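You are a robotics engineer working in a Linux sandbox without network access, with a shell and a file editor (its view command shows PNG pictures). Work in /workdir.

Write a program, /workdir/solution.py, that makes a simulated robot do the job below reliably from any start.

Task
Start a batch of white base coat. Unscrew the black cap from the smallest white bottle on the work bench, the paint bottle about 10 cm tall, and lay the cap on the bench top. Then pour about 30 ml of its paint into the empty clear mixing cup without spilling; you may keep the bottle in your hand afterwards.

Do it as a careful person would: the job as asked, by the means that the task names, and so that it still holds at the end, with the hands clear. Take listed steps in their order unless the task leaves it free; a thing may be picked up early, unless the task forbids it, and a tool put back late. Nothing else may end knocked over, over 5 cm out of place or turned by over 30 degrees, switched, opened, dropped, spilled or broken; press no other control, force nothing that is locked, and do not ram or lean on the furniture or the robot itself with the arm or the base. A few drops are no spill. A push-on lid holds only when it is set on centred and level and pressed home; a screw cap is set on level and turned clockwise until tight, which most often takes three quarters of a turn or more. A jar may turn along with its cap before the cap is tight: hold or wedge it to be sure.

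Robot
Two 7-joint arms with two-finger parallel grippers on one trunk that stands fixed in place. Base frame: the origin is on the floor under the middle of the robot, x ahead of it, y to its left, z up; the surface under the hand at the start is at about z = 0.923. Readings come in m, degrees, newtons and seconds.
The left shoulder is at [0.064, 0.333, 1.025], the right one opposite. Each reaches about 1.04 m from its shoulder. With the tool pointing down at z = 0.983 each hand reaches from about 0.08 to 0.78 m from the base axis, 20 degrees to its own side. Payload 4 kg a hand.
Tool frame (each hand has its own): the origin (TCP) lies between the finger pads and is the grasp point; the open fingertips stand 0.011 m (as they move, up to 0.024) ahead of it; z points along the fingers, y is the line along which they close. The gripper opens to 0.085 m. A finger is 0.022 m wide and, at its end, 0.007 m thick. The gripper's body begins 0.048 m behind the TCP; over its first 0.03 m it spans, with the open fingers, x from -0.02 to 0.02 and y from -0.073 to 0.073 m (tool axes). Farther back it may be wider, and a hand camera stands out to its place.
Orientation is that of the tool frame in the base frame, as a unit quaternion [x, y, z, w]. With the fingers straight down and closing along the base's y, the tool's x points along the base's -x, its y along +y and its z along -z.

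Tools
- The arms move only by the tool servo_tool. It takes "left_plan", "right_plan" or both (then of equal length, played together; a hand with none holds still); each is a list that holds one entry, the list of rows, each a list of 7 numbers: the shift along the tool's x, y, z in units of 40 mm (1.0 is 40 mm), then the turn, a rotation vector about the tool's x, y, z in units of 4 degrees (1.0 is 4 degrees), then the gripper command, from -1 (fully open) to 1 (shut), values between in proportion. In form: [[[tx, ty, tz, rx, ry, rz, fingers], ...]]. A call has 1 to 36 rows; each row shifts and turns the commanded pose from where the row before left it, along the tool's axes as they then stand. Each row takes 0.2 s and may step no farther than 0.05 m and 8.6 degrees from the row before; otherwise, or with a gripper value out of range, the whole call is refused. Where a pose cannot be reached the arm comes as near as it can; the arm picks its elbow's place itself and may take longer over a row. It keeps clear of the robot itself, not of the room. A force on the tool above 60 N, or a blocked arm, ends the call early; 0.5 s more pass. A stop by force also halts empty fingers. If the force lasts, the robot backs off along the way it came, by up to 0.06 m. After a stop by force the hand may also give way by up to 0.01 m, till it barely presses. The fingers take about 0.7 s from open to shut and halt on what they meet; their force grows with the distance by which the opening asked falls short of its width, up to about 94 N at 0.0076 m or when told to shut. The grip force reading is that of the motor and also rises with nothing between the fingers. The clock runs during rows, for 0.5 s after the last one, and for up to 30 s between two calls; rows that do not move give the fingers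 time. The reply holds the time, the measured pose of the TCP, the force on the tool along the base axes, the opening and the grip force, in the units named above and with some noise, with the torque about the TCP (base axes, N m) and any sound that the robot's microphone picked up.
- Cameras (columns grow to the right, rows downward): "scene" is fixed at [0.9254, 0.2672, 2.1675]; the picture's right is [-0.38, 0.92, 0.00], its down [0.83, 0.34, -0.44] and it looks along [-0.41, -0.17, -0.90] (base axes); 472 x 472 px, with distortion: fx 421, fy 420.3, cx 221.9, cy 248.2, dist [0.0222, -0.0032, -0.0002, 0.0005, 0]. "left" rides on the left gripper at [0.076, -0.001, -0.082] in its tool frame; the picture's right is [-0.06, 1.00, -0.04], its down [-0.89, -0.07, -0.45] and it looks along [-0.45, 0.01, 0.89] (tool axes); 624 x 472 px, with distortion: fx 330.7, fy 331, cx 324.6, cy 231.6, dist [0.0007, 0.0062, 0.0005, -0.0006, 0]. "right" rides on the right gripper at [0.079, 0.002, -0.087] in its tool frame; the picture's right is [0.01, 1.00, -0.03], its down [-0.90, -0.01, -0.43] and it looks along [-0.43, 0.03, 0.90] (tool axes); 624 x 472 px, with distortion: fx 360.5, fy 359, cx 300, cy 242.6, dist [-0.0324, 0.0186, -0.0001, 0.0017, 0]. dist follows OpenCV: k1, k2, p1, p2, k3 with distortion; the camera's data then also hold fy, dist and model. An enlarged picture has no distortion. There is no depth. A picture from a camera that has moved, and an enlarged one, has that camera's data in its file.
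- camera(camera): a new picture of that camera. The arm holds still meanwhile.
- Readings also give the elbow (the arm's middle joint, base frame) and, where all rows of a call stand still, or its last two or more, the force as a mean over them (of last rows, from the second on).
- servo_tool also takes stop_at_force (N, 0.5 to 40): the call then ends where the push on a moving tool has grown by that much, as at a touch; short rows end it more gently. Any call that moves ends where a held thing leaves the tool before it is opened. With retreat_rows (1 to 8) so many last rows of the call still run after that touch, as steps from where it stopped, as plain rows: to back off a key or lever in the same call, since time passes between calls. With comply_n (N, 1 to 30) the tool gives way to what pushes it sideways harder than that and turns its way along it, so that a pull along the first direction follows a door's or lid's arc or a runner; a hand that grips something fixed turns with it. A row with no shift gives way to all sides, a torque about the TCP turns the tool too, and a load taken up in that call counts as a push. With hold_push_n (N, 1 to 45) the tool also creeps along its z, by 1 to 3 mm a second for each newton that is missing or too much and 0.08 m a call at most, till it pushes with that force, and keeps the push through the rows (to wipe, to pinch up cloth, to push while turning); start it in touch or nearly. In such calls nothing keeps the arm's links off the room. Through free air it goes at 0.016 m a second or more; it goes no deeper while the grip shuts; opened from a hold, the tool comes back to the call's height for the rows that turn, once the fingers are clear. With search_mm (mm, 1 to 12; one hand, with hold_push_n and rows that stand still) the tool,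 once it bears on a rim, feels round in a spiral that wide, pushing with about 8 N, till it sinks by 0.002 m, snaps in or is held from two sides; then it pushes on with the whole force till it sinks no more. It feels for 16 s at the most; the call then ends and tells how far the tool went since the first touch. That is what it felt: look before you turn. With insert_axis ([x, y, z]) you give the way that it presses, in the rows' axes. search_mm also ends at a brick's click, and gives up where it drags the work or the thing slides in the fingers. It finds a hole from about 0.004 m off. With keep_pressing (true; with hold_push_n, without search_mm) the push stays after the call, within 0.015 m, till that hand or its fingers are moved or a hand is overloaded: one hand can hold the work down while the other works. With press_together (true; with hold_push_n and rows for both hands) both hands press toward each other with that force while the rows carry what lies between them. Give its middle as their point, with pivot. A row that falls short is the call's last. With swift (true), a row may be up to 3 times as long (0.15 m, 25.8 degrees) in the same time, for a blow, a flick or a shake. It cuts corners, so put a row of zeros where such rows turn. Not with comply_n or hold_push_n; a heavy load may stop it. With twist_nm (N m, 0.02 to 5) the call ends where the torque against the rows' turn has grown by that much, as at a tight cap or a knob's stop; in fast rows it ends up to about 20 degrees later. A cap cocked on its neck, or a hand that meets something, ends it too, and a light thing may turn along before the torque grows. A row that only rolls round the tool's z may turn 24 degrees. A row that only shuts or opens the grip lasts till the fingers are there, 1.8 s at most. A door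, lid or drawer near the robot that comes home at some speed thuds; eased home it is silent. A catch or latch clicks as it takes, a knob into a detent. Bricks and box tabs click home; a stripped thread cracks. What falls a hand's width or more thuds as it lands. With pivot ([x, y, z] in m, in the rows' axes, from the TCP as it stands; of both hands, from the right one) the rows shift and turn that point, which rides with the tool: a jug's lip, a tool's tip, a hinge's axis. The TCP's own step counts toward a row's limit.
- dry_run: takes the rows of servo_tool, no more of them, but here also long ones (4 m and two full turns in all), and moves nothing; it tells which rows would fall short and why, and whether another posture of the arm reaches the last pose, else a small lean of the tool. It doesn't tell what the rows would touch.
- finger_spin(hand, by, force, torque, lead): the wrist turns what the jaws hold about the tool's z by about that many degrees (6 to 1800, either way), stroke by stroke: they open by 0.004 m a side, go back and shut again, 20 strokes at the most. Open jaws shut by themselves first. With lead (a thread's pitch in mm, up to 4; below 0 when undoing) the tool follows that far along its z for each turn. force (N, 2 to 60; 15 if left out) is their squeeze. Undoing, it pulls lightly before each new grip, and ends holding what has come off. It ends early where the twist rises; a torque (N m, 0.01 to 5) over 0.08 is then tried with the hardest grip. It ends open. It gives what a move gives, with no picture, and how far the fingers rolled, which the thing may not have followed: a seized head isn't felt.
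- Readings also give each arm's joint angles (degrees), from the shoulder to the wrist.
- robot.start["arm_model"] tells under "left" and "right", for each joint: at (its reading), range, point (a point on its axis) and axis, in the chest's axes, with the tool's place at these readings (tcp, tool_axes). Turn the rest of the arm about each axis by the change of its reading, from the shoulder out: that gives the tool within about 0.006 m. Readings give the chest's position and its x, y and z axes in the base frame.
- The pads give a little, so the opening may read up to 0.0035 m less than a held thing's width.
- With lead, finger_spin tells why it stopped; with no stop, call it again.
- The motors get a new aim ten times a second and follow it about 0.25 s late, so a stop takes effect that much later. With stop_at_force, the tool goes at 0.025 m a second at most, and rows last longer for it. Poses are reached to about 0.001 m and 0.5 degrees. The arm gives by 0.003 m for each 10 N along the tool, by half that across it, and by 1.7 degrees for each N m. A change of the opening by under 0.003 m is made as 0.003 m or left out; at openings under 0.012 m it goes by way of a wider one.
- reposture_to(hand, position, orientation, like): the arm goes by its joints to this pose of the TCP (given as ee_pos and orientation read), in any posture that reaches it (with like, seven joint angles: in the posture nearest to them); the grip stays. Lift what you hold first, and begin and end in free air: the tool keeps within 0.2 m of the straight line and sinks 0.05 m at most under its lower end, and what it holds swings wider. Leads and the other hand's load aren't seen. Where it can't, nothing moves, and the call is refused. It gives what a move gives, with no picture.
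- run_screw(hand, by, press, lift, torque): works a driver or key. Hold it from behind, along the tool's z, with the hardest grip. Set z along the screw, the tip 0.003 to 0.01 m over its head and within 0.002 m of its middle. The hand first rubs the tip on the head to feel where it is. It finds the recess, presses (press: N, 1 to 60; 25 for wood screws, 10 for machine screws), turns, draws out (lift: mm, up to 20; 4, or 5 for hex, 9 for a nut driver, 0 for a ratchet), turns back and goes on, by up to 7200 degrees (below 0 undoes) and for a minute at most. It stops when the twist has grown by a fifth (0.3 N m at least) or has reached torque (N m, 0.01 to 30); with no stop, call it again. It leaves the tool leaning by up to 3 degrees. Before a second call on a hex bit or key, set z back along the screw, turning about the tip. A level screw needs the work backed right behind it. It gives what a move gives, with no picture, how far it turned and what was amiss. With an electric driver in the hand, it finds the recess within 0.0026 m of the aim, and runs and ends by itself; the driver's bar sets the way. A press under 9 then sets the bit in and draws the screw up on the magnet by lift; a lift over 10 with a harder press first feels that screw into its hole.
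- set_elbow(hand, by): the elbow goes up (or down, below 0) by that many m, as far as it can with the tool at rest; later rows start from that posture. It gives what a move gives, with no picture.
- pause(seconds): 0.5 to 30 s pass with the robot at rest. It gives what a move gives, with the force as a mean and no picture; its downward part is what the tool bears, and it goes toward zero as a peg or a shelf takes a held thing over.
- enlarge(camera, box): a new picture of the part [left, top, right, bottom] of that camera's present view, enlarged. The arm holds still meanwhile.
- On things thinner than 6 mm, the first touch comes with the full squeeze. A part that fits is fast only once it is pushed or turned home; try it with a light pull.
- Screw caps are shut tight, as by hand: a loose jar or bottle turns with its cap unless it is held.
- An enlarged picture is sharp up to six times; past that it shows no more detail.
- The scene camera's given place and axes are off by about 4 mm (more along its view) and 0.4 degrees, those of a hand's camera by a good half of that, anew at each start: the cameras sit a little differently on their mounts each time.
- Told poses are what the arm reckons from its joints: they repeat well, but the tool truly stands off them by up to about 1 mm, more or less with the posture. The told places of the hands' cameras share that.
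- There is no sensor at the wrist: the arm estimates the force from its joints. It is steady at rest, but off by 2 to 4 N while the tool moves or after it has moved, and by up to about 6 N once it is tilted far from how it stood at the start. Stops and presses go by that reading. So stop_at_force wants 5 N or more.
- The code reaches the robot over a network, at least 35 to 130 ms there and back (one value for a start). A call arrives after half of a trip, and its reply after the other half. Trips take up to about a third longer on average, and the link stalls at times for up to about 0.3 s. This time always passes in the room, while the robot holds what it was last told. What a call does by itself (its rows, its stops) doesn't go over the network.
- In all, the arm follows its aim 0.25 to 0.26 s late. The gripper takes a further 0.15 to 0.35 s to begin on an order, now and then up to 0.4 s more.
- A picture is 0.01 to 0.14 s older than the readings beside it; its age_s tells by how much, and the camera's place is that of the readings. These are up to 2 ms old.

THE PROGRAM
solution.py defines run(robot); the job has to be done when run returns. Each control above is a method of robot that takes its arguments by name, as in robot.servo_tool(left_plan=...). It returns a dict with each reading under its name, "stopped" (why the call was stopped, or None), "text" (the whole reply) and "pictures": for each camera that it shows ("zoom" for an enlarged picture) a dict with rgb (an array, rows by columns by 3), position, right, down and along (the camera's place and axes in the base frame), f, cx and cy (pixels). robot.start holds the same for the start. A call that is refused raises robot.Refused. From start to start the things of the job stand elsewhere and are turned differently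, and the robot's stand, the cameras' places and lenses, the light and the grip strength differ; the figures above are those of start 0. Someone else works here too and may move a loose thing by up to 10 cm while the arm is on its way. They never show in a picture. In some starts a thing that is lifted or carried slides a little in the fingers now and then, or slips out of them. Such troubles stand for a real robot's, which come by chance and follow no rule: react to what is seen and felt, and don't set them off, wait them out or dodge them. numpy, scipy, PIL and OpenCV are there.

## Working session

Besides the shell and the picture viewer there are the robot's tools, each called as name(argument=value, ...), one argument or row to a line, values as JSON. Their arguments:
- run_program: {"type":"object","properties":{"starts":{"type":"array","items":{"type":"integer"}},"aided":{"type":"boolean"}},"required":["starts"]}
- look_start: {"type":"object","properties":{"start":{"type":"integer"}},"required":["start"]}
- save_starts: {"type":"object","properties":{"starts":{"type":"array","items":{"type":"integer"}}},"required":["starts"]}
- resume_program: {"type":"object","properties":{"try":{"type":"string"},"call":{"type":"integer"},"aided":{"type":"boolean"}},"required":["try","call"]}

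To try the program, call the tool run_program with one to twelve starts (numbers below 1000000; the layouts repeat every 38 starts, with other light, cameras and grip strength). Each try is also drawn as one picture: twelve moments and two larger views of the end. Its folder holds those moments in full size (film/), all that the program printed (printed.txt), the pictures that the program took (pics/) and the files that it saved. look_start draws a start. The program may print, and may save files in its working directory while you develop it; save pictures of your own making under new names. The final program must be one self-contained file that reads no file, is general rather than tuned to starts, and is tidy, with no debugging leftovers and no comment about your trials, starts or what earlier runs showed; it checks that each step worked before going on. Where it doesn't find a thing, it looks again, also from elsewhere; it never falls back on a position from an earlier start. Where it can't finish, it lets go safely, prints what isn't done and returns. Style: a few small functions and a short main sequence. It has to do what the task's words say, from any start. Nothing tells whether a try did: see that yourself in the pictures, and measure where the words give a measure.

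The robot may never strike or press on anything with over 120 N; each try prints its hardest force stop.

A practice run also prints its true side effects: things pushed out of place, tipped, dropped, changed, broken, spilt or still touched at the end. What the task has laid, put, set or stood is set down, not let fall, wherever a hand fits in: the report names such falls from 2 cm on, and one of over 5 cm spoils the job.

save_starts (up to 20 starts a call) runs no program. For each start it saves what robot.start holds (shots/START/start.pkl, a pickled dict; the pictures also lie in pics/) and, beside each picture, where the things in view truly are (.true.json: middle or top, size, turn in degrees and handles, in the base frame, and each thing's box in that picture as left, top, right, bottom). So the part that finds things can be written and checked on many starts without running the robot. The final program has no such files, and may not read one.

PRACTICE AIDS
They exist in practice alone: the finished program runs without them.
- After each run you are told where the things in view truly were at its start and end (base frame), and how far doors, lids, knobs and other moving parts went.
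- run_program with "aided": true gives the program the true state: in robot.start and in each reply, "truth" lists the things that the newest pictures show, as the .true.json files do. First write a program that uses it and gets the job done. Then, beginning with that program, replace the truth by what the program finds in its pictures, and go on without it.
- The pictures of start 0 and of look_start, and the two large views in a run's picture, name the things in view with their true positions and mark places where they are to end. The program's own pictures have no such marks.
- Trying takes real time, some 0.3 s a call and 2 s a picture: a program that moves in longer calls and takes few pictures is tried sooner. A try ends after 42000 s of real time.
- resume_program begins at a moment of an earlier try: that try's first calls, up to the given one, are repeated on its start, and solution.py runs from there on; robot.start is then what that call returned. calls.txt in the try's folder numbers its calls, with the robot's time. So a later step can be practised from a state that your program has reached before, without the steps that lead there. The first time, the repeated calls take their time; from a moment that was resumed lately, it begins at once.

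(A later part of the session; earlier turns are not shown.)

run_program(
  starts=[1926,1927,1928,1929,1930,1931,1932,1933,1934,1935,1936,1937],
)

```text
start 1926: the program ran to its end; ended at 249 s after 131 calls; force stops 0; side effects: none; picture: runs/036_start1926/film.png
truly, at the start (base frame, m): white paint bottle middle [0.438, 0.141, 0.967], turned 139.0 degrees; work bench top top [0.604, -0.129, 0.919], turned 94.0 degrees; mixing cup middle [0.831, -0.138, 0.96], turned -25.0 degrees; bottle cap middle [0.438, 0.141, 1.01], turned 139.0 degrees; bottle cap middle [0.637, -0.137, 1.077], turned 136.0 degrees; nitrile glove middle [0.394, 0.257, 0.93]; cotton swab middle [0.357, -0.267, 0.92], turned 146.0 degrees; gloss clear bottle middle [0.637, -0.137, 1.001], turned 136.0 degrees; masking film roll middle [0.338, 0.41, 0.927], turned 162.0 degrees; bottle cap middle [0.639, -0.347, 1.114], turned 39.0 degrees; bottle cap middle [0.581, -0.401, 1.01], turned 115.0 degrees; reducer bottle middle [0.639, -0.347, 1.02], turned 39.0 degrees; nitrile glove middle [0.587, 0.287, 0.929]; candy paint bottle middle [0.581, -0.401, 0.967], turned 115.0 degrees
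truly, at the end (base frame, m): white paint bottle middle [0.835, -0.13, 1.254], turned 168.0 degrees; work bench top top [0.604, -0.129, 0.919], turned 94.0 degrees; mixing cup middle [0.831, -0.138, 0.96], turned -25.0 degrees; bottle cap middle [0.639, -0.347, 1.114], turned 39.0 degrees; reducer bottle middle [0.639, -0.347, 1.02], turned 39.0 degrees; bottle cap middle [0.637, -0.137, 1.077], turned 136.0 degrees; bottle cap middle [0.581, -0.401, 1.01], turned 115.0 degrees; gloss clear bottle middle [0.637, -0.137, 1.001], turned 136.0 degrees; candy paint bottle middle [0.581, -0.401, 0.967], turned 115.0 degrees; cotton swab middle [0.357, -0.267, 0.92], turned 146.0 degrees; sanding pad middle [0.688, -0.463, 0.92], turned 93.0 degrees; paper towel middle [0.418, -0.515, 0.934], its own corners [[0.524, -0.558, 0.924], [0.471, -0.425, 0.922], [0.311, -0.481, 0.919], [0.369, -0.574, 0.919]], 74% lying open; right glasses arm middle [0.422, -0.605, 0.925], turned to 0.0 degrees (shut 84.0, open 0.0); bottle cap middle [0.38, 0.061, 0.927], turned -19.0 degrees; paper slip middle [0.63, 0.133, 0.922], its own corners [[0.658, 0.124, 0.921], [0.622, 0.161, 0.921], [0.602, 0.142, 0.921], [0.638, 0.104, 0.921]], 100% lying open; cup lid middle [0.63, 0.133, 0.922], turned 94.0 degrees
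truly, parts that move: right glasses arm turns from 84 (shut) to 0 (open) degrees: 0 at the start, 0 to 0 on the way, 0 at the end
Done: the cap lies on the bench and the cup holds 29 ml.

start 1927: the program ran to its end; ended at 228 s after 118 calls; force stops 0; side effects: none; picture: runs/036_start1927/film.png
truly, at the start (base frame, m): white paint bottle middle [0.686, -0.18, 0.978], turned -157.0 degrees; work bench top top [0.576, 0.067, 0.93], turned -95.0 degrees; mixing cup middle [0.346, -0.121, 0.971], turned 54.0 degrees; bottle cap middle [0.549, 0.094, 1.089], turned -92.0 degrees; gloss clear bottle middle [0.549, 0.094, 1.013], turned -92.0 degrees; bottle cap middle [0.575, 0.303, 1.126], turned -102.0 degrees; nitrile glove middle [0.53, -0.347, 0.941]; paper slip middle [0.511, -0.188, 0.933], its own corners [[0.484, -0.175, 0.932], [0.514, -0.217, 0.932], [0.537, -0.201, 0.932], [0.507, -0.158, 0.932]], 100% lying open; cup lid middle [0.511, -0.188, 0.933], turned -95.0 degrees; reducer bottle middle [0.575, 0.303, 1.031], turned -102.0 degrees; bottle cap middle [0.686, -0.18, 1.022], turned -157.0 degrees; sketch pad middle [0.488, -0.633, 0.976], turned -89.0 degrees; tracing pad middle [0.48, -0.633, 0.966], turned -90.0 degrees; bottle cap middle [0.641, 0.344, 1.022], turned -82.0 degrees; wrapped panel pack middle [0.481, -0.615, 0.946], turned -89.0 degrees
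truly, at the end (base frame, m): white paint bottle middle [0.349, -0.109, 1.256], turned -114.0 degrees; work bench top top [0.576, 0.067, 0.93], turned -95.0 degrees; mixing cup middle [0.346, -0.121, 0.971], turned 54.0 degrees; nitrile glove middle [0.53, -0.347, 0.941]; paper slip middle [0.511, -0.188, 0.933], its own corners [[0.484, -0.175, 0.932], [0.514, -0.217, 0.932], [0.537, -0.201, 0.932], [0.507, -0.158, 0.932]], 100% lying open; cup lid middle [0.511, -0.188, 0.933], turned -95.0 degrees; bottle cap middle [0.399, -0.021, 0.938], turned 79.0 degrees; bottle cap middle [0.549, 0.094, 1.089], turned -92.0 degrees; plastic bag middle [0.252, -0.675, 0.964]; tracing pad middle [0.48, -0.633, 0.966], turned -90.0 degrees; wrapped panel pack middle [0.481, -0.615, 0.946], turned -89.0 degrees; gloss clear bottle middle [0.549, 0.094, 1.013], turned -92.0 degrees; sketch pad middle [0.488, -0.633, 0.976], turned -89.0 degrees; stir stick middle [0.576, -0.645, 0.984], turned -99.0 degrees; nitrile glove middle [0.726, -0.346, 0.941]
Done: the cap lies on the bench and the cup holds 31 ml.

start 1928: the program ran to its end; ended at 241 s after 130 calls; force stops 0; side effects: none; picture: runs/036_start1928/film.png
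truly, at the start (base frame, m): white paint bottle middle [0.702, -0.217, 0.976], turned -22.0 degrees; work bench top top [0.553, 0.087, 0.928], turned -89.0 degrees; mixing cup middle [0.297, 0.125, 0.969], turned -75.0 degrees; bottle cap middle [0.512, 0.098, 1.087], turned -37.0 degrees; gloss clear bottle middle [0.512, 0.098, 1.011], turned -37.0 degrees; bottle cap middle [0.511, 0.326, 1.124], turned -43.0 degrees; reducer bottle middle [0.511, 0.326, 1.029], turned -43.0 degrees; paper slip middle [0.516, -0.174, 0.931], its own corners [[0.488, -0.164, 0.93], [0.522, -0.203, 0.93], [0.543, -0.184, 0.93], [0.509, -0.145, 0.93]], 100% lying open; cup lid middle [0.516, -0.174, 0.931], turned -89.0 degrees; nitrile glove middle [0.552, -0.33, 0.938]; bottle cap middle [0.59, 0.377, 1.02], turned -111.0 degrees; bottle cap middle [0.702, -0.217, 1.02], turned -22.0 degrees
truly, at the end (base frame, m): white paint bottle middle [0.294, 0.135, 1.259], turned 26.0 degrees; work bench top top [0.553, 0.087, 0.928], turned -89.0 degrees; mixing cup middle [0.297, 0.125, 0.969], turned -75.0 degrees; bottle cap middle [0.361, -0.1, 0.936], turned -145.0 degrees; paper slip middle [0.516, -0.174, 0.931], its own corners [[0.488, -0.164, 0.93], [0.522, -0.203, 0.93], [0.543, -0.184, 0.93], [0.509, -0.145, 0.93]], 100% lying open; cup lid middle [0.516, -0.174, 0.931], turned -89.0 degrees; gloss clear bottle middle [0.512, 0.098, 1.011], turned -37.0 degrees; bottle cap middle [0.512, 0.098, 1.087], turned -37.0 degrees; bottle cap middle [0.511, 0.326, 1.124], turned -43.0 degrees; nitrile glove middle [0.552, -0.33, 0.938]; reducer bottle middle [0.511, 0.326, 1.029], turned -43.0 degrees; bottle cap middle [0.59, 0.377, 1.02], turned -111.0 degrees
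Done: the cap lies on the bench and the cup holds 30 ml.

start 1929: the program ran to its end; ended at 238 s after 124 calls; force stops 0; side effects: none; picture: runs/036_start1929/film.png
truly, at the start (base frame, m): white paint bottle middle [0.565, 0.054, 0.966], turned 91.0 degrees; work bench top top [0.765, -0.195, 0.917], turned 93.0 degrees; mixing cup middle [0.597, -0.061, 0.958], turned 23.0 degrees; bottle cap middle [0.565, 0.054, 1.009], turned 91.0 degrees; nitrile glove middle [0.558, 0.193, 0.929]; masking film roll middle [0.503, 0.346, 0.925], turned 161.0 degrees
truly, at the end (base frame, m): white paint bottle middle [0.594, -0.07, 1.251], turned 42.0 degrees; work bench top top [0.765, -0.195, 0.917], turned 93.0 degrees; mixing cup middle [0.597, -0.061, 0.958], turned 23.0 degrees; nitrile glove middle [0.558, 0.193, 0.929]; bottle cap middle [0.453, 0.05, 0.926], turned 45.0 degrees; nitrile glove middle [0.752, 0.221, 0.928]; masking film roll middle [0.503, 0.346, 0.925], turned 161.0 degrees; paper slip middle [0.793, 0.066, 0.92], its own corners [[0.821, 0.057, 0.919], [0.786, 0.095, 0.919], [0.765, 0.076, 0.919], [0.801, 0.038, 0.919]], 100% lying open; cup lid middle [0.793, 0.066, 0.92], turned 93.0 degrees; bottle cap middle [0.814, -0.207, 1.076], turned 73.0 degrees; gloss clear bottle middle [0.814, -0.207, 1.0], turned 73.0 degrees; stir stick middle [0.665, 0.501, 0.972], turned 90.0 degrees; tracing pad middle [0.76, 0.494, 0.952], turned 102.0 degrees; bottle cap middle [0.796, -0.425, 1.113], turned 149.0 degrees; sketch pad middle [0.753, 0.504, 0.963], turned 100.0 degrees; wrapped panel pack middle [0.763, 0.494, 0.933], turned 99.0 degrees
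Done: the cap lies on the bench and the cup holds 29 ml.

start 1930: the program ran to its end; ended at 257 s after 133 calls; force stops 0; side effects: none; picture: runs/036_start1930/film.png
truly, at the start (base frame, m): white paint bottle middle [0.639, 0.003, 0.966], turned -120.0 degrees; work bench top top [0.541, 0.088, 0.917], turned -91.0 degrees; mixing cup middle [0.293, -0.056, 0.958], turned -18.0 degrees; bottle cap middle [0.503, 0.116, 1.076], turned -148.0 degrees; gloss clear bottle middle [0.503, 0.116, 1.0], turned -148.0 degrees; bottle cap middle [0.517, 0.322, 1.113], turned -98.0 degrees; reducer bottle middle [0.517, 0.322, 1.019], turned -98.0 degrees; paper slip middle [0.495, -0.171, 0.92], its own corners [[0.468, -0.16, 0.919], [0.501, -0.2, 0.919], [0.523, -0.182, 0.919], [0.49, -0.142, 0.919]], 100% lying open; cup lid middle [0.495, -0.171, 0.92], turned -91.0 degrees; bottle cap middle [0.639, 0.003, 1.009], turned -120.0 degrees; bottle cap middle [0.589, 0.357, 1.009], turned -52.0 degrees; nitrile glove middle [0.527, -0.328, 0.928]; cotton swab middle [0.685, 0.207, 0.919], turned -72.0 degrees
truly, at the end (base frame, m): white paint bottle middle [0.288, -0.063, 1.252], turned -128.0 degrees; work bench top top [0.541, 0.088, 0.917], turned -91.0 degrees; mixing cup middle [0.293, -0.056, 0.958], turned -18.0 degrees; gloss clear bottle middle [0.503, 0.116, 1.0], turned -148.0 degrees; bottle cap middle [0.503, 0.116, 1.076], turned -148.0 degrees; bottle cap middle [0.44, 0.002, 0.926], turned -168.0 degrees; reducer bottle middle [0.517, 0.322, 1.019], turned -98.0 degrees; bottle cap middle [0.517, 0.322, 1.113], turned -98.0 degrees; bottle cap middle [0.589, 0.357, 1.009], turned -52.0 degrees; candy paint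 bottle middle [0.589, 0.357, 0.966], turned -52.0 degrees; paper slip middle [0.495, -0.171, 0.92], its own corners [[0.468, -0.16, 0.919], [0.501, -0.2, 0.919], [0.523, -0.182, 0.919], [0.49, -0.142, 0.919]], 100% lying open; cup lid middle [0.495, -0.171, 0.92], turned -91.0 degrees; cotton swab middle [0.685, 0.207, 0.919], turned -72.0 degrees; sanding pad middle [0.548, 0.472, 0.919], turned -35.0 degrees
Done: the cap lies on the bench and the cup holds 29 ml.

start 1931: the program ran to its end; ended at 249 s after 133 calls; force stops 0; side effects: none; picture: runs/036_start1931/film.png
truly, at the start (base frame, m): white paint bottle middle [0.385, -0.031, 0.976], turned -12.0 degrees; work bench top top [0.6, 0.08, 0.927], turned -90.0 degrees; mixing cup middle [0.4, -0.128, 0.969], turned 121.0 degrees; bottle cap middle [0.565, 0.088, 1.086], turned -64.0 degrees; bottle cap middle [0.385, -0.031, 1.019], turned -12.0 degrees; gloss clear bottle middle [0.565, 0.088, 1.01], turned -64.0 degrees; bottle cap middle [0.577, 0.305, 1.123], turned -99.0 degrees; reducer bottle middle [0.577, 0.305, 1.029], turned -99.0 degrees; paper slip middle [0.555, -0.179, 0.93], its own corners [[0.527, -0.168, 0.93], [0.56, -0.208, 0.93], [0.582, -0.19, 0.93], [0.549, -0.15, 0.93]], 100% lying open; cup lid middle [0.555, -0.179, 0.931], turned -90.0 degrees; nitrile glove middle [0.586, -0.336, 0.938]; bottle cap middle [0.651, 0.347, 1.019], turned -110.0 degrees
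truly, at the end (base frame, m): white paint bottle middle [0.401, -0.118, 1.26], turned -50.0 degrees; work bench top top [0.6, 0.08, 0.927], turned -90.0 degrees; mixing cup middle [0.4, -0.128, 0.969], turned 121.0 degrees; nitrile glove middle [0.586, -0.336, 0.938]; paper slip middle [0.555, -0.179, 0.93], its own corners [[0.527, -0.168, 0.93], [0.56, -0.208, 0.93], [0.582, -0.19, 0.93], [0.549, -0.15, 0.93]], 100% lying open; cup lid middle [0.555, -0.179, 0.931], turned -90.0 degrees; bottle cap middle [0.565, 0.088, 1.086], turned -64.0 degrees; bottle cap middle [0.36, 0.061, 0.936], turned 139.0 degrees; gloss clear bottle middle [0.565, 0.088, 1.01], turned -64.0 degrees; tracing pad middle [0.56, -0.609, 0.962], turned -82.0 degrees; plastic bag middle [0.334, -0.684, 0.961]; sketch pad middle [0.567, -0.62, 0.973], turned -84.0 degrees; wrapped panel pack middle [0.558, -0.608, 0.943], turned -84.0 degrees; stir stick middle [0.65, -0.623, 0.981], turned -94.0 degrees
Done: the cap lies on the bench and the cup holds 30 ml.

start 1932: the program ran to its end; ended at 235 s after 127 calls; force stops 0; side effects: none; picture: runs/036_start1932/film.png
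truly, at the start (base frame, m): white paint bottle middle [0.635, -0.044, 0.966], turned -149.0 degrees; work bench top top [0.547, 0.135, 0.917], turned -90.0 degrees; mixing cup middle [0.425, -0.022, 0.958], turned 22.0 degrees; bottle cap middle [0.518, 0.148, 1.076], turned -117.0 degrees; gloss clear bottle middle [0.518, 0.148, 1.0], turned -117.0 degrees; bottle cap middle [0.51, 0.364, 1.113], turned -139.0 degrees; paper slip middle [0.504, -0.124, 0.92], its own corners [[0.476, -0.113, 0.919], [0.51, -0.153, 0.919], [0.531, -0.135, 0.919], [0.498, -0.095, 0.919]], 100% lying open; cup lid middle [0.504, -0.124, 0.92], turned -90.0 degrees; reducer bottle middle [0.51, 0.364, 1.019], turned -139.0 degrees; nitrile glove middle [0.536, -0.281, 0.928]; bottle cap middle [0.635, -0.044, 1.009], turned -149.0 degrees; bottle cap middle [0.586, 0.408, 1.009], turned -139.0 degrees; candy paint bottle middle [0.586, 0.408, 0.966], turned -139.0 degrees
truly, at the end (base frame, m): white paint bottle middle [0.427, -0.015, 1.249], turned -102.0 degrees; work bench top top [0.547, 0.135, 0.917], turned -90.0 degrees; mixing cup middle [0.425, -0.022, 0.958], turned 22.0 degrees; paper slip middle [0.504, -0.124, 0.92], its own corners [[0.476, -0.113, 0.919], [0.51, -0.153, 0.919], [0.531, -0.135, 0.919], [0.498, -0.095, 0.919]], 100% lying open; cup lid middle [0.504, -0.124, 0.92], turned -90.0 degrees; nitrile glove middle [0.536, -0.281, 0.928]; bottle cap middle [0.282, -0.081, 0.926], turned 28.0 degrees; bottle cap middle [0.518, 0.148, 1.076], turned -117.0 degrees; gloss clear bottle middle [0.518, 0.148, 1.0], turned -117.0 degrees; nitrile glove middle [0.731, -0.264, 0.929]; tracing pad middle [0.511, -0.559, 0.954], turned -83.0 degrees; wrapped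 panel pack middle [0.509, -0.553, 0.934], turned -84.0 degrees; sketch pad middle [0.518, -0.569, 0.965], turned -84.0 degrees; bottle cap middle [0.51, 0.364, 1.113], turned -139.0 degrees; stir stick middle [0.605, -0.572, 0.974], turned -94.0 degrees; plastic bag middle [0.286, -0.63, 0.951]
Done: the cap lies on the bench and the cup holds 30 ml.

start 1933: the program ran to its end; ended at 255 s after 133 calls; force stops 0; side effects: none; picture: runs/036_start1933/film.png
truly, at the start (base frame, m): white paint bottle middle [0.792, -0.135, 0.964], turned 22.0 degrees; work bench top top [0.554, 0.12, 0.916], turned -91.0 degrees; mixing cup middle [0.673, 0.092, 0.957], turned -58.0 degrees; bottle cap middle [0.515, 0.136, 1.075], turned -103.0 degrees; gloss clear bottle middle [0.515, 0.136, 0.999], turned -103.0 degrees; bottle cap middle [0.543, 0.348, 1.112], turned -121.0 degrees; paper slip middle [0.505, -0.139, 0.919], its own corners [[0.478, -0.127, 0.918], [0.511, -0.168, 0.918], [0.532, -0.15, 0.918], [0.5, -0.11, 0.918]], 100% lying open; cup lid middle [0.505, -0.139, 0.919], turned -91.0 degrees; reducer bottle middle [0.543, 0.348, 1.017], turned -121.0 degrees; nitrile glove middle [0.535, -0.296, 0.927]; bottle cap middle [0.606, 0.391, 1.008], turned -84.0 degrees
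truly, at the end (base frame, m): white paint bottle middle [0.676, 0.1, 1.25], turned 61.0 degrees; work bench top top [0.554, 0.12, 0.916], turned -91.0 degrees; mixing cup middle [0.673, 0.092, 0.957], turned -58.0 degrees; paper slip middle [0.505, -0.139, 0.919], its own corners [[0.478, -0.127, 0.918], [0.511, -0.168, 0.918], [0.532, -0.15, 0.918], [0.5, -0.11, 0.918]], 100% lying open; cup lid middle [0.505, -0.139, 0.919], turned -91.0 degrees; bottle cap middle [0.423, -0.079, 0.924], turned -101.0 degrees; bottle cap middle [0.515, 0.136, 1.075], turned -103.0 degrees; nitrile glove middle [0.73, -0.283, 0.927]; nitrile glove middle [0.535, -0.296, 0.927]; gloss clear bottle middle [0.515, 0.136, 0.999], turned -103.0 degrees; bottle cap middle [0.543, 0.348, 1.112], turned -121.0 degrees; cotton swab middle [0.715, 0.193, 0.918], turned 17.0 degrees; reducer bottle middle [0.543, 0.348, 1.017], turned -121.0 degrees; masking film roll middle [0.772, -0.44, 0.925], turned -23.0 degrees; candy paint bottle middle [0.606, 0.391, 0.964], turned -84.0 degrees
Done: the cap lies on the bench and the cup holds 30 ml.

start 1934: the program ran to its end; ended at 254 s after 133 calls; force stops 0; side effects: none; picture: runs/036_start1934/film.png
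truly, at the start (base frame, m): white paint bottle middle [0.588, -0.023, 0.965], turned -61.0 degrees; work bench top top [0.76, 0.166, 0.917], turned -96.0 degrees; mixing cup middle [0.746, 0.017, 0.958], turned 15.0 degrees; bottle cap middle [0.588, -0.023, 1.009], turned -61.0 degrees; bottle cap middle [0.724, 0.2, 1.076], turned -149.0 degrees; gloss clear bottle middle [0.724, 0.2, 1.0], turned -149.0 degrees
truly, at the end (base frame, m): white paint bottle middle [0.743, 0.029, 1.239], turned 11.0 degrees; work bench top top [0.76, 0.166, 0.917], turned -96.0 degrees; mixing cup middle [0.746, 0.017, 0.958], turned 15.0 degrees; paper slip middle [0.69, -0.088, 0.92], its own corners [[0.663, -0.074, 0.919], [0.692, -0.117, 0.919], [0.716, -0.101, 0.919], [0.687, -0.058, 0.919]], 100% lying open; cup lid middle [0.69, -0.088, 0.92], turned -96.0 degrees; nitrile glove middle [0.706, -0.247, 0.927]; bottle cap middle [0.724, 0.2, 1.076], turned -149.0 degrees; nitrile glove middle [0.901, -0.251, 0.928]; bottle cap middle [0.459, -0.02, 0.925], turned 160.0 degrees; gloss clear bottle middle [0.724, 0.2, 1.0], turned -149.0 degrees; tracing pad middle [0.653, -0.515, 0.954], turned -87.0 degrees; sketch pad middle [0.659, -0.527, 0.965], turned -89.0 degrees; masking film roll middle [0.93, -0.41, 0.926], turned -28.0 degrees; wrapped panel pack middle [0.651, -0.515, 0.934], turned -90.0 degrees; bottle cap middle [0.764, 0.391, 1.113], turned -124.0 degrees; stir stick middle [0.744, -0.538, 0.974], turned -99.0 degrees
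Done: the cap lies on the bench and the cup holds 29 ml.

start 1935: the program ran to its end; ended at 238 s after 130 calls; force stops 0; side effects: none; picture: runs/036_start1935/film.png
truly, at the start (base frame, m): white paint bottle middle [0.679, -0.065, 0.961], turned 9.0 degrees; work bench top top [0.583, 0.187, 0.913], turned -89.0 degrees; mixing cup middle [0.308, 0.069, 0.954], turned 59.0 degrees; bottle cap middle [0.543, 0.205, 1.072], turned -48.0 degrees; gloss clear bottle middle [0.543, 0.205, 0.996], turned -48.0 degrees; bottle cap middle [0.556, 0.413, 1.109], turned -97.0 degrees; paper slip middle [0.542, -0.073, 0.916], its own corners [[0.515, -0.062, 0.915], [0.548, -0.101, 0.915], [0.57, -0.083, 0.915], [0.536, -0.044, 0.915]], 100% lying open; cup lid middle [0.542, -0.072, 0.916], turned -89.0 degrees; nitrile glove middle [0.576, -0.229, 0.923]; reducer bottle middle [0.556, 0.413, 1.014], turned -97.0 degrees; bottle cap middle [0.679, -0.065, 1.005], turned 9.0 degrees
truly, at the end (base frame, m): white paint bottle middle [0.302, 0.078, 1.247], turned 32.0 degrees; work bench top top [0.583, 0.187, 0.913], turned -89.0 degrees; mixing cup middle [0.308, 0.069, 0.954], turned 59.0 degrees; bottle cap middle [0.4, 0.001, 0.921], turned -167.0 degrees; paper slip middle [0.542, -0.073, 0.916], its own corners [[0.515, -0.062, 0.915], [0.548, -0.101, 0.915], [0.57, -0.083, 0.915], [0.536, -0.044, 0.915]], 100% lying open; cup lid middle [0.542, -0.072, 0.916], turned -89.0 degrees; nitrile glove middle [0.576, -0.229, 0.923]; bottle cap middle [0.543, 0.205, 1.072], turned -48.0 degrees; gloss clear bottle middle [0.543, 0.205, 0.996], turned -48.0 degrees; bottle cap middle [0.556, 0.413, 1.109], turned -97.0 degrees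; tracing pad middle [0.555, -0.503, 0.948], turned -81.0 degrees; nitrile glove middle [0.771, -0.21, 0.924]
Done: the cap lies on the bench and the cup holds 29 ml.

start 1936: the program ran to its end; ended at 240 s after 124 calls; force stops 0; side effects: none; picture: runs/036_start1936/film.png
truly, at the start (base frame, m): white paint bottle middle [0.771, -0.103, 0.959], turned 130.0 degrees; work bench top top [0.552, 0.135, 0.911], turned -92.0 degrees; mixing cup middle [0.3, -0.078, 0.952], turned 78.0 degrees; bottle cap middle [0.503, 0.158, 1.07], turned -88.0 degrees; gloss clear bottle middle [0.503, 0.158, 0.994], turned -88.0 degrees; bottle cap middle [0.519, 0.36, 1.107], turned -34.0 degrees; paper slip middle [0.499, -0.123, 0.914], its own corners [[0.472, -0.111, 0.913], [0.504, -0.152, 0.913], [0.526, -0.135, 0.913], [0.494, -0.094, 0.913]], 100% lying open; cup lid middle [0.499, -0.123, 0.914], turned -92.0 degrees; reducer bottle middle [0.519, 0.36, 1.012], turned -34.0 degrees; nitrile glove middle [0.526, -0.281, 0.922]; bottle cap middle [0.62, 0.417, 1.003], turned -158.0 degrees
truly, at the end (base frame, m): white paint bottle middle [0.308, -0.073, 1.243], turned 152.0 degrees; work bench top top [0.552, 0.135, 0.911], turned -92.0 degrees; mixing cup middle [0.3, -0.078, 0.952], turned 78.0 degrees; nitrile glove middle [0.526, -0.281, 0.922]; paper slip middle [0.499, -0.123, 0.914], its own corners [[0.472, -0.111, 0.913], [0.504, -0.152, 0.913], [0.526, -0.135, 0.913], [0.494, -0.094, 0.913]], 100% lying open; cup lid middle [0.499, -0.123, 0.914], turned -92.0 degrees; bottle cap middle [0.479, -0.02, 0.919], turned -46.0 degrees; bottle cap middle [0.503, 0.158, 1.07], turned -88.0 degrees; tracing pad middle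 [0.492, -0.552, 0.945], turned -83.0 degrees; plastic bag middle [0.264, -0.622, 0.945]; sketch pad middle [0.499, -0.563, 0.956], turned -85.0 degrees; wrapped panel pack middle [0.49, -0.552, 0.927], turned -86.0 degrees; gloss clear bottle middle [0.503, 0.158, 0.994], turned -88.0 degrees; stir stick middle [0.586, -0.568, 0.965], turned -95.0 degrees; nitrile glove middle [0.721, -0.271, 0.922]
Done: the cap lies on the bench and the cup holds 33 ml.

start 1937: the program ran to its end; ended at 259 s after 139 calls; force stops 0; side effects: none; picture: runs/036_start1937/film.png
truly, at the start (base frame, m): white paint bottle middle [0.538, 0.204, 0.968], turned 108.0 degrees; work bench top top [0.615, -0.034, 0.92], turned 94.0 degrees; mixing cup middle [0.579, -0.187, 0.961], turned -38.0 degrees; bottle cap middle [0.538, 0.204, 1.012], turned 108.0 degrees; bottle cap middle [0.653, -0.059, 1.079], turned 88.0 degrees; nitrile glove middle [0.401, 0.351, 0.931]; cotton swab middle [0.412, -0.207, 0.922], turned -145.0 degrees; gloss clear bottle middle [0.653, -0.059, 1.003], turned 88.0 degrees; bottle cap middle [0.657, -0.247, 1.116], turned 61.0 degrees; bottle cap middle [0.58, -0.324, 1.012], turned 53.0 degrees; reducer bottle middle [0.657, -0.247, 1.021], turned 61.0 degrees; masking film roll middle [0.343, 0.503, 0.928], turned 162.0 degrees; candy paint bottle middle [0.58, -0.324, 0.968], turned 53.0 degrees; nitrile glove middle [0.594, 0.382, 0.931]; paper slip middle [0.638, 0.228, 0.923], its own corners [[0.666, 0.22, 0.922], [0.63, 0.257, 0.922], [0.61, 0.237, 0.922], [0.646, 0.2, 0.922]], 100% lying open; cup lid middle [0.638, 0.228, 0.923], turned 94.0 degrees
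truly, at the end (base frame, m): white paint bottle middle [0.572, -0.192, 1.254], turned 26.0 degrees; mixing cup middle [0.579, -0.187, 0.961], turned -38.0 degrees; gloss clear bottle middle [0.653, -0.059, 1.003], turned 88.0 degrees; bottle cap middle [0.653, -0.059, 1.079], turned 88.0 degrees; bottle cap middle [0.657, -0.247, 1.116], turned 61.0 degrees; bottle cap middle [0.419, 0.12, 0.928], turned 48.0 degrees; reducer bottle middle [0.657, -0.247, 1.021], turned 61.0 degrees; paper slip middle [0.638, 0.228, 0.923], its own corners [[0.666, 0.22, 0.922], [0.63, 0.257, 0.922], [0.61, 0.237, 0.922], [0.646, 0.2, 0.922]], 100% lying open; cup lid middle [0.638, 0.228, 0.923], turned 94.0 degrees; bottle cap middle [0.58, -0.324, 1.012], turned 53.0 degrees; cotton swab middle [0.412, -0.207, 0.922], turned -145.0 degrees; candy paint bottle middle [0.58, -0.324, 0.968], turned 53.0 degrees; sanding pad middle [0.692, -0.363, 0.922], turned 98.0 degrees; nitrile glove middle [0.594, 0.382, 0.931]; nitrile glove middle [0.401, 0.351, 0.931]; paper towel middle [0.43, -0.417, 0.936], its own corners [[0.534, -0.461, 0.926], [0.485, -0.328, 0.923], [0.323, -0.377, 0.92], [0.384, -0.503, 0.931]], 77% lying open
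truly, parts that move: right glasses arm turns from 84 (shut) to 0 (open) degrees: 0 at the start, 0 to 0 on the way, 0 at the end
Done: the cap lies on the bench and the cup holds 30 ml.
```

```bash
cd /workdir && cat dev/lastzoom.py && python3 dev/lastzoom.py 036 dev/z036.png
```

```text
import sys,glob,cv2,numpy as np
ims=[]
for d in sorted(glob.glob('/workdir/runs/%s_*'%sys.argv[1]),key=lambda s:int(s.split('start')[1])):
    z=sorted(glob.glob(d+'/pics/*_zoom.png'))
    im=cv2.imread(z[-1]) if z else np.zeros((400,400,3),np.uint8)
    s=400/max(im.shape[:2]); im=cv2.resize(im,None,fx=s,fy=s,interpolation=cv2.INTER_AREA)
    c=np.zeros((400,400,3),np.uint8); c[:im.shape[0],:im.shape[1]]=im
    cv2.putText(c,d.split('start')[1],(5,25),0,0.8,(0,0,255),2); ims.append(c)
n=3 if len(ims)<=6 else 4
while len(ims)%n: ims.append(np.zeros_like(ims[0]))
cv2.imwrite(sys.argv[2],np.vstack([np.hstack(ims[i:i+n]) for i in range(0,len(ims),n)]))
```

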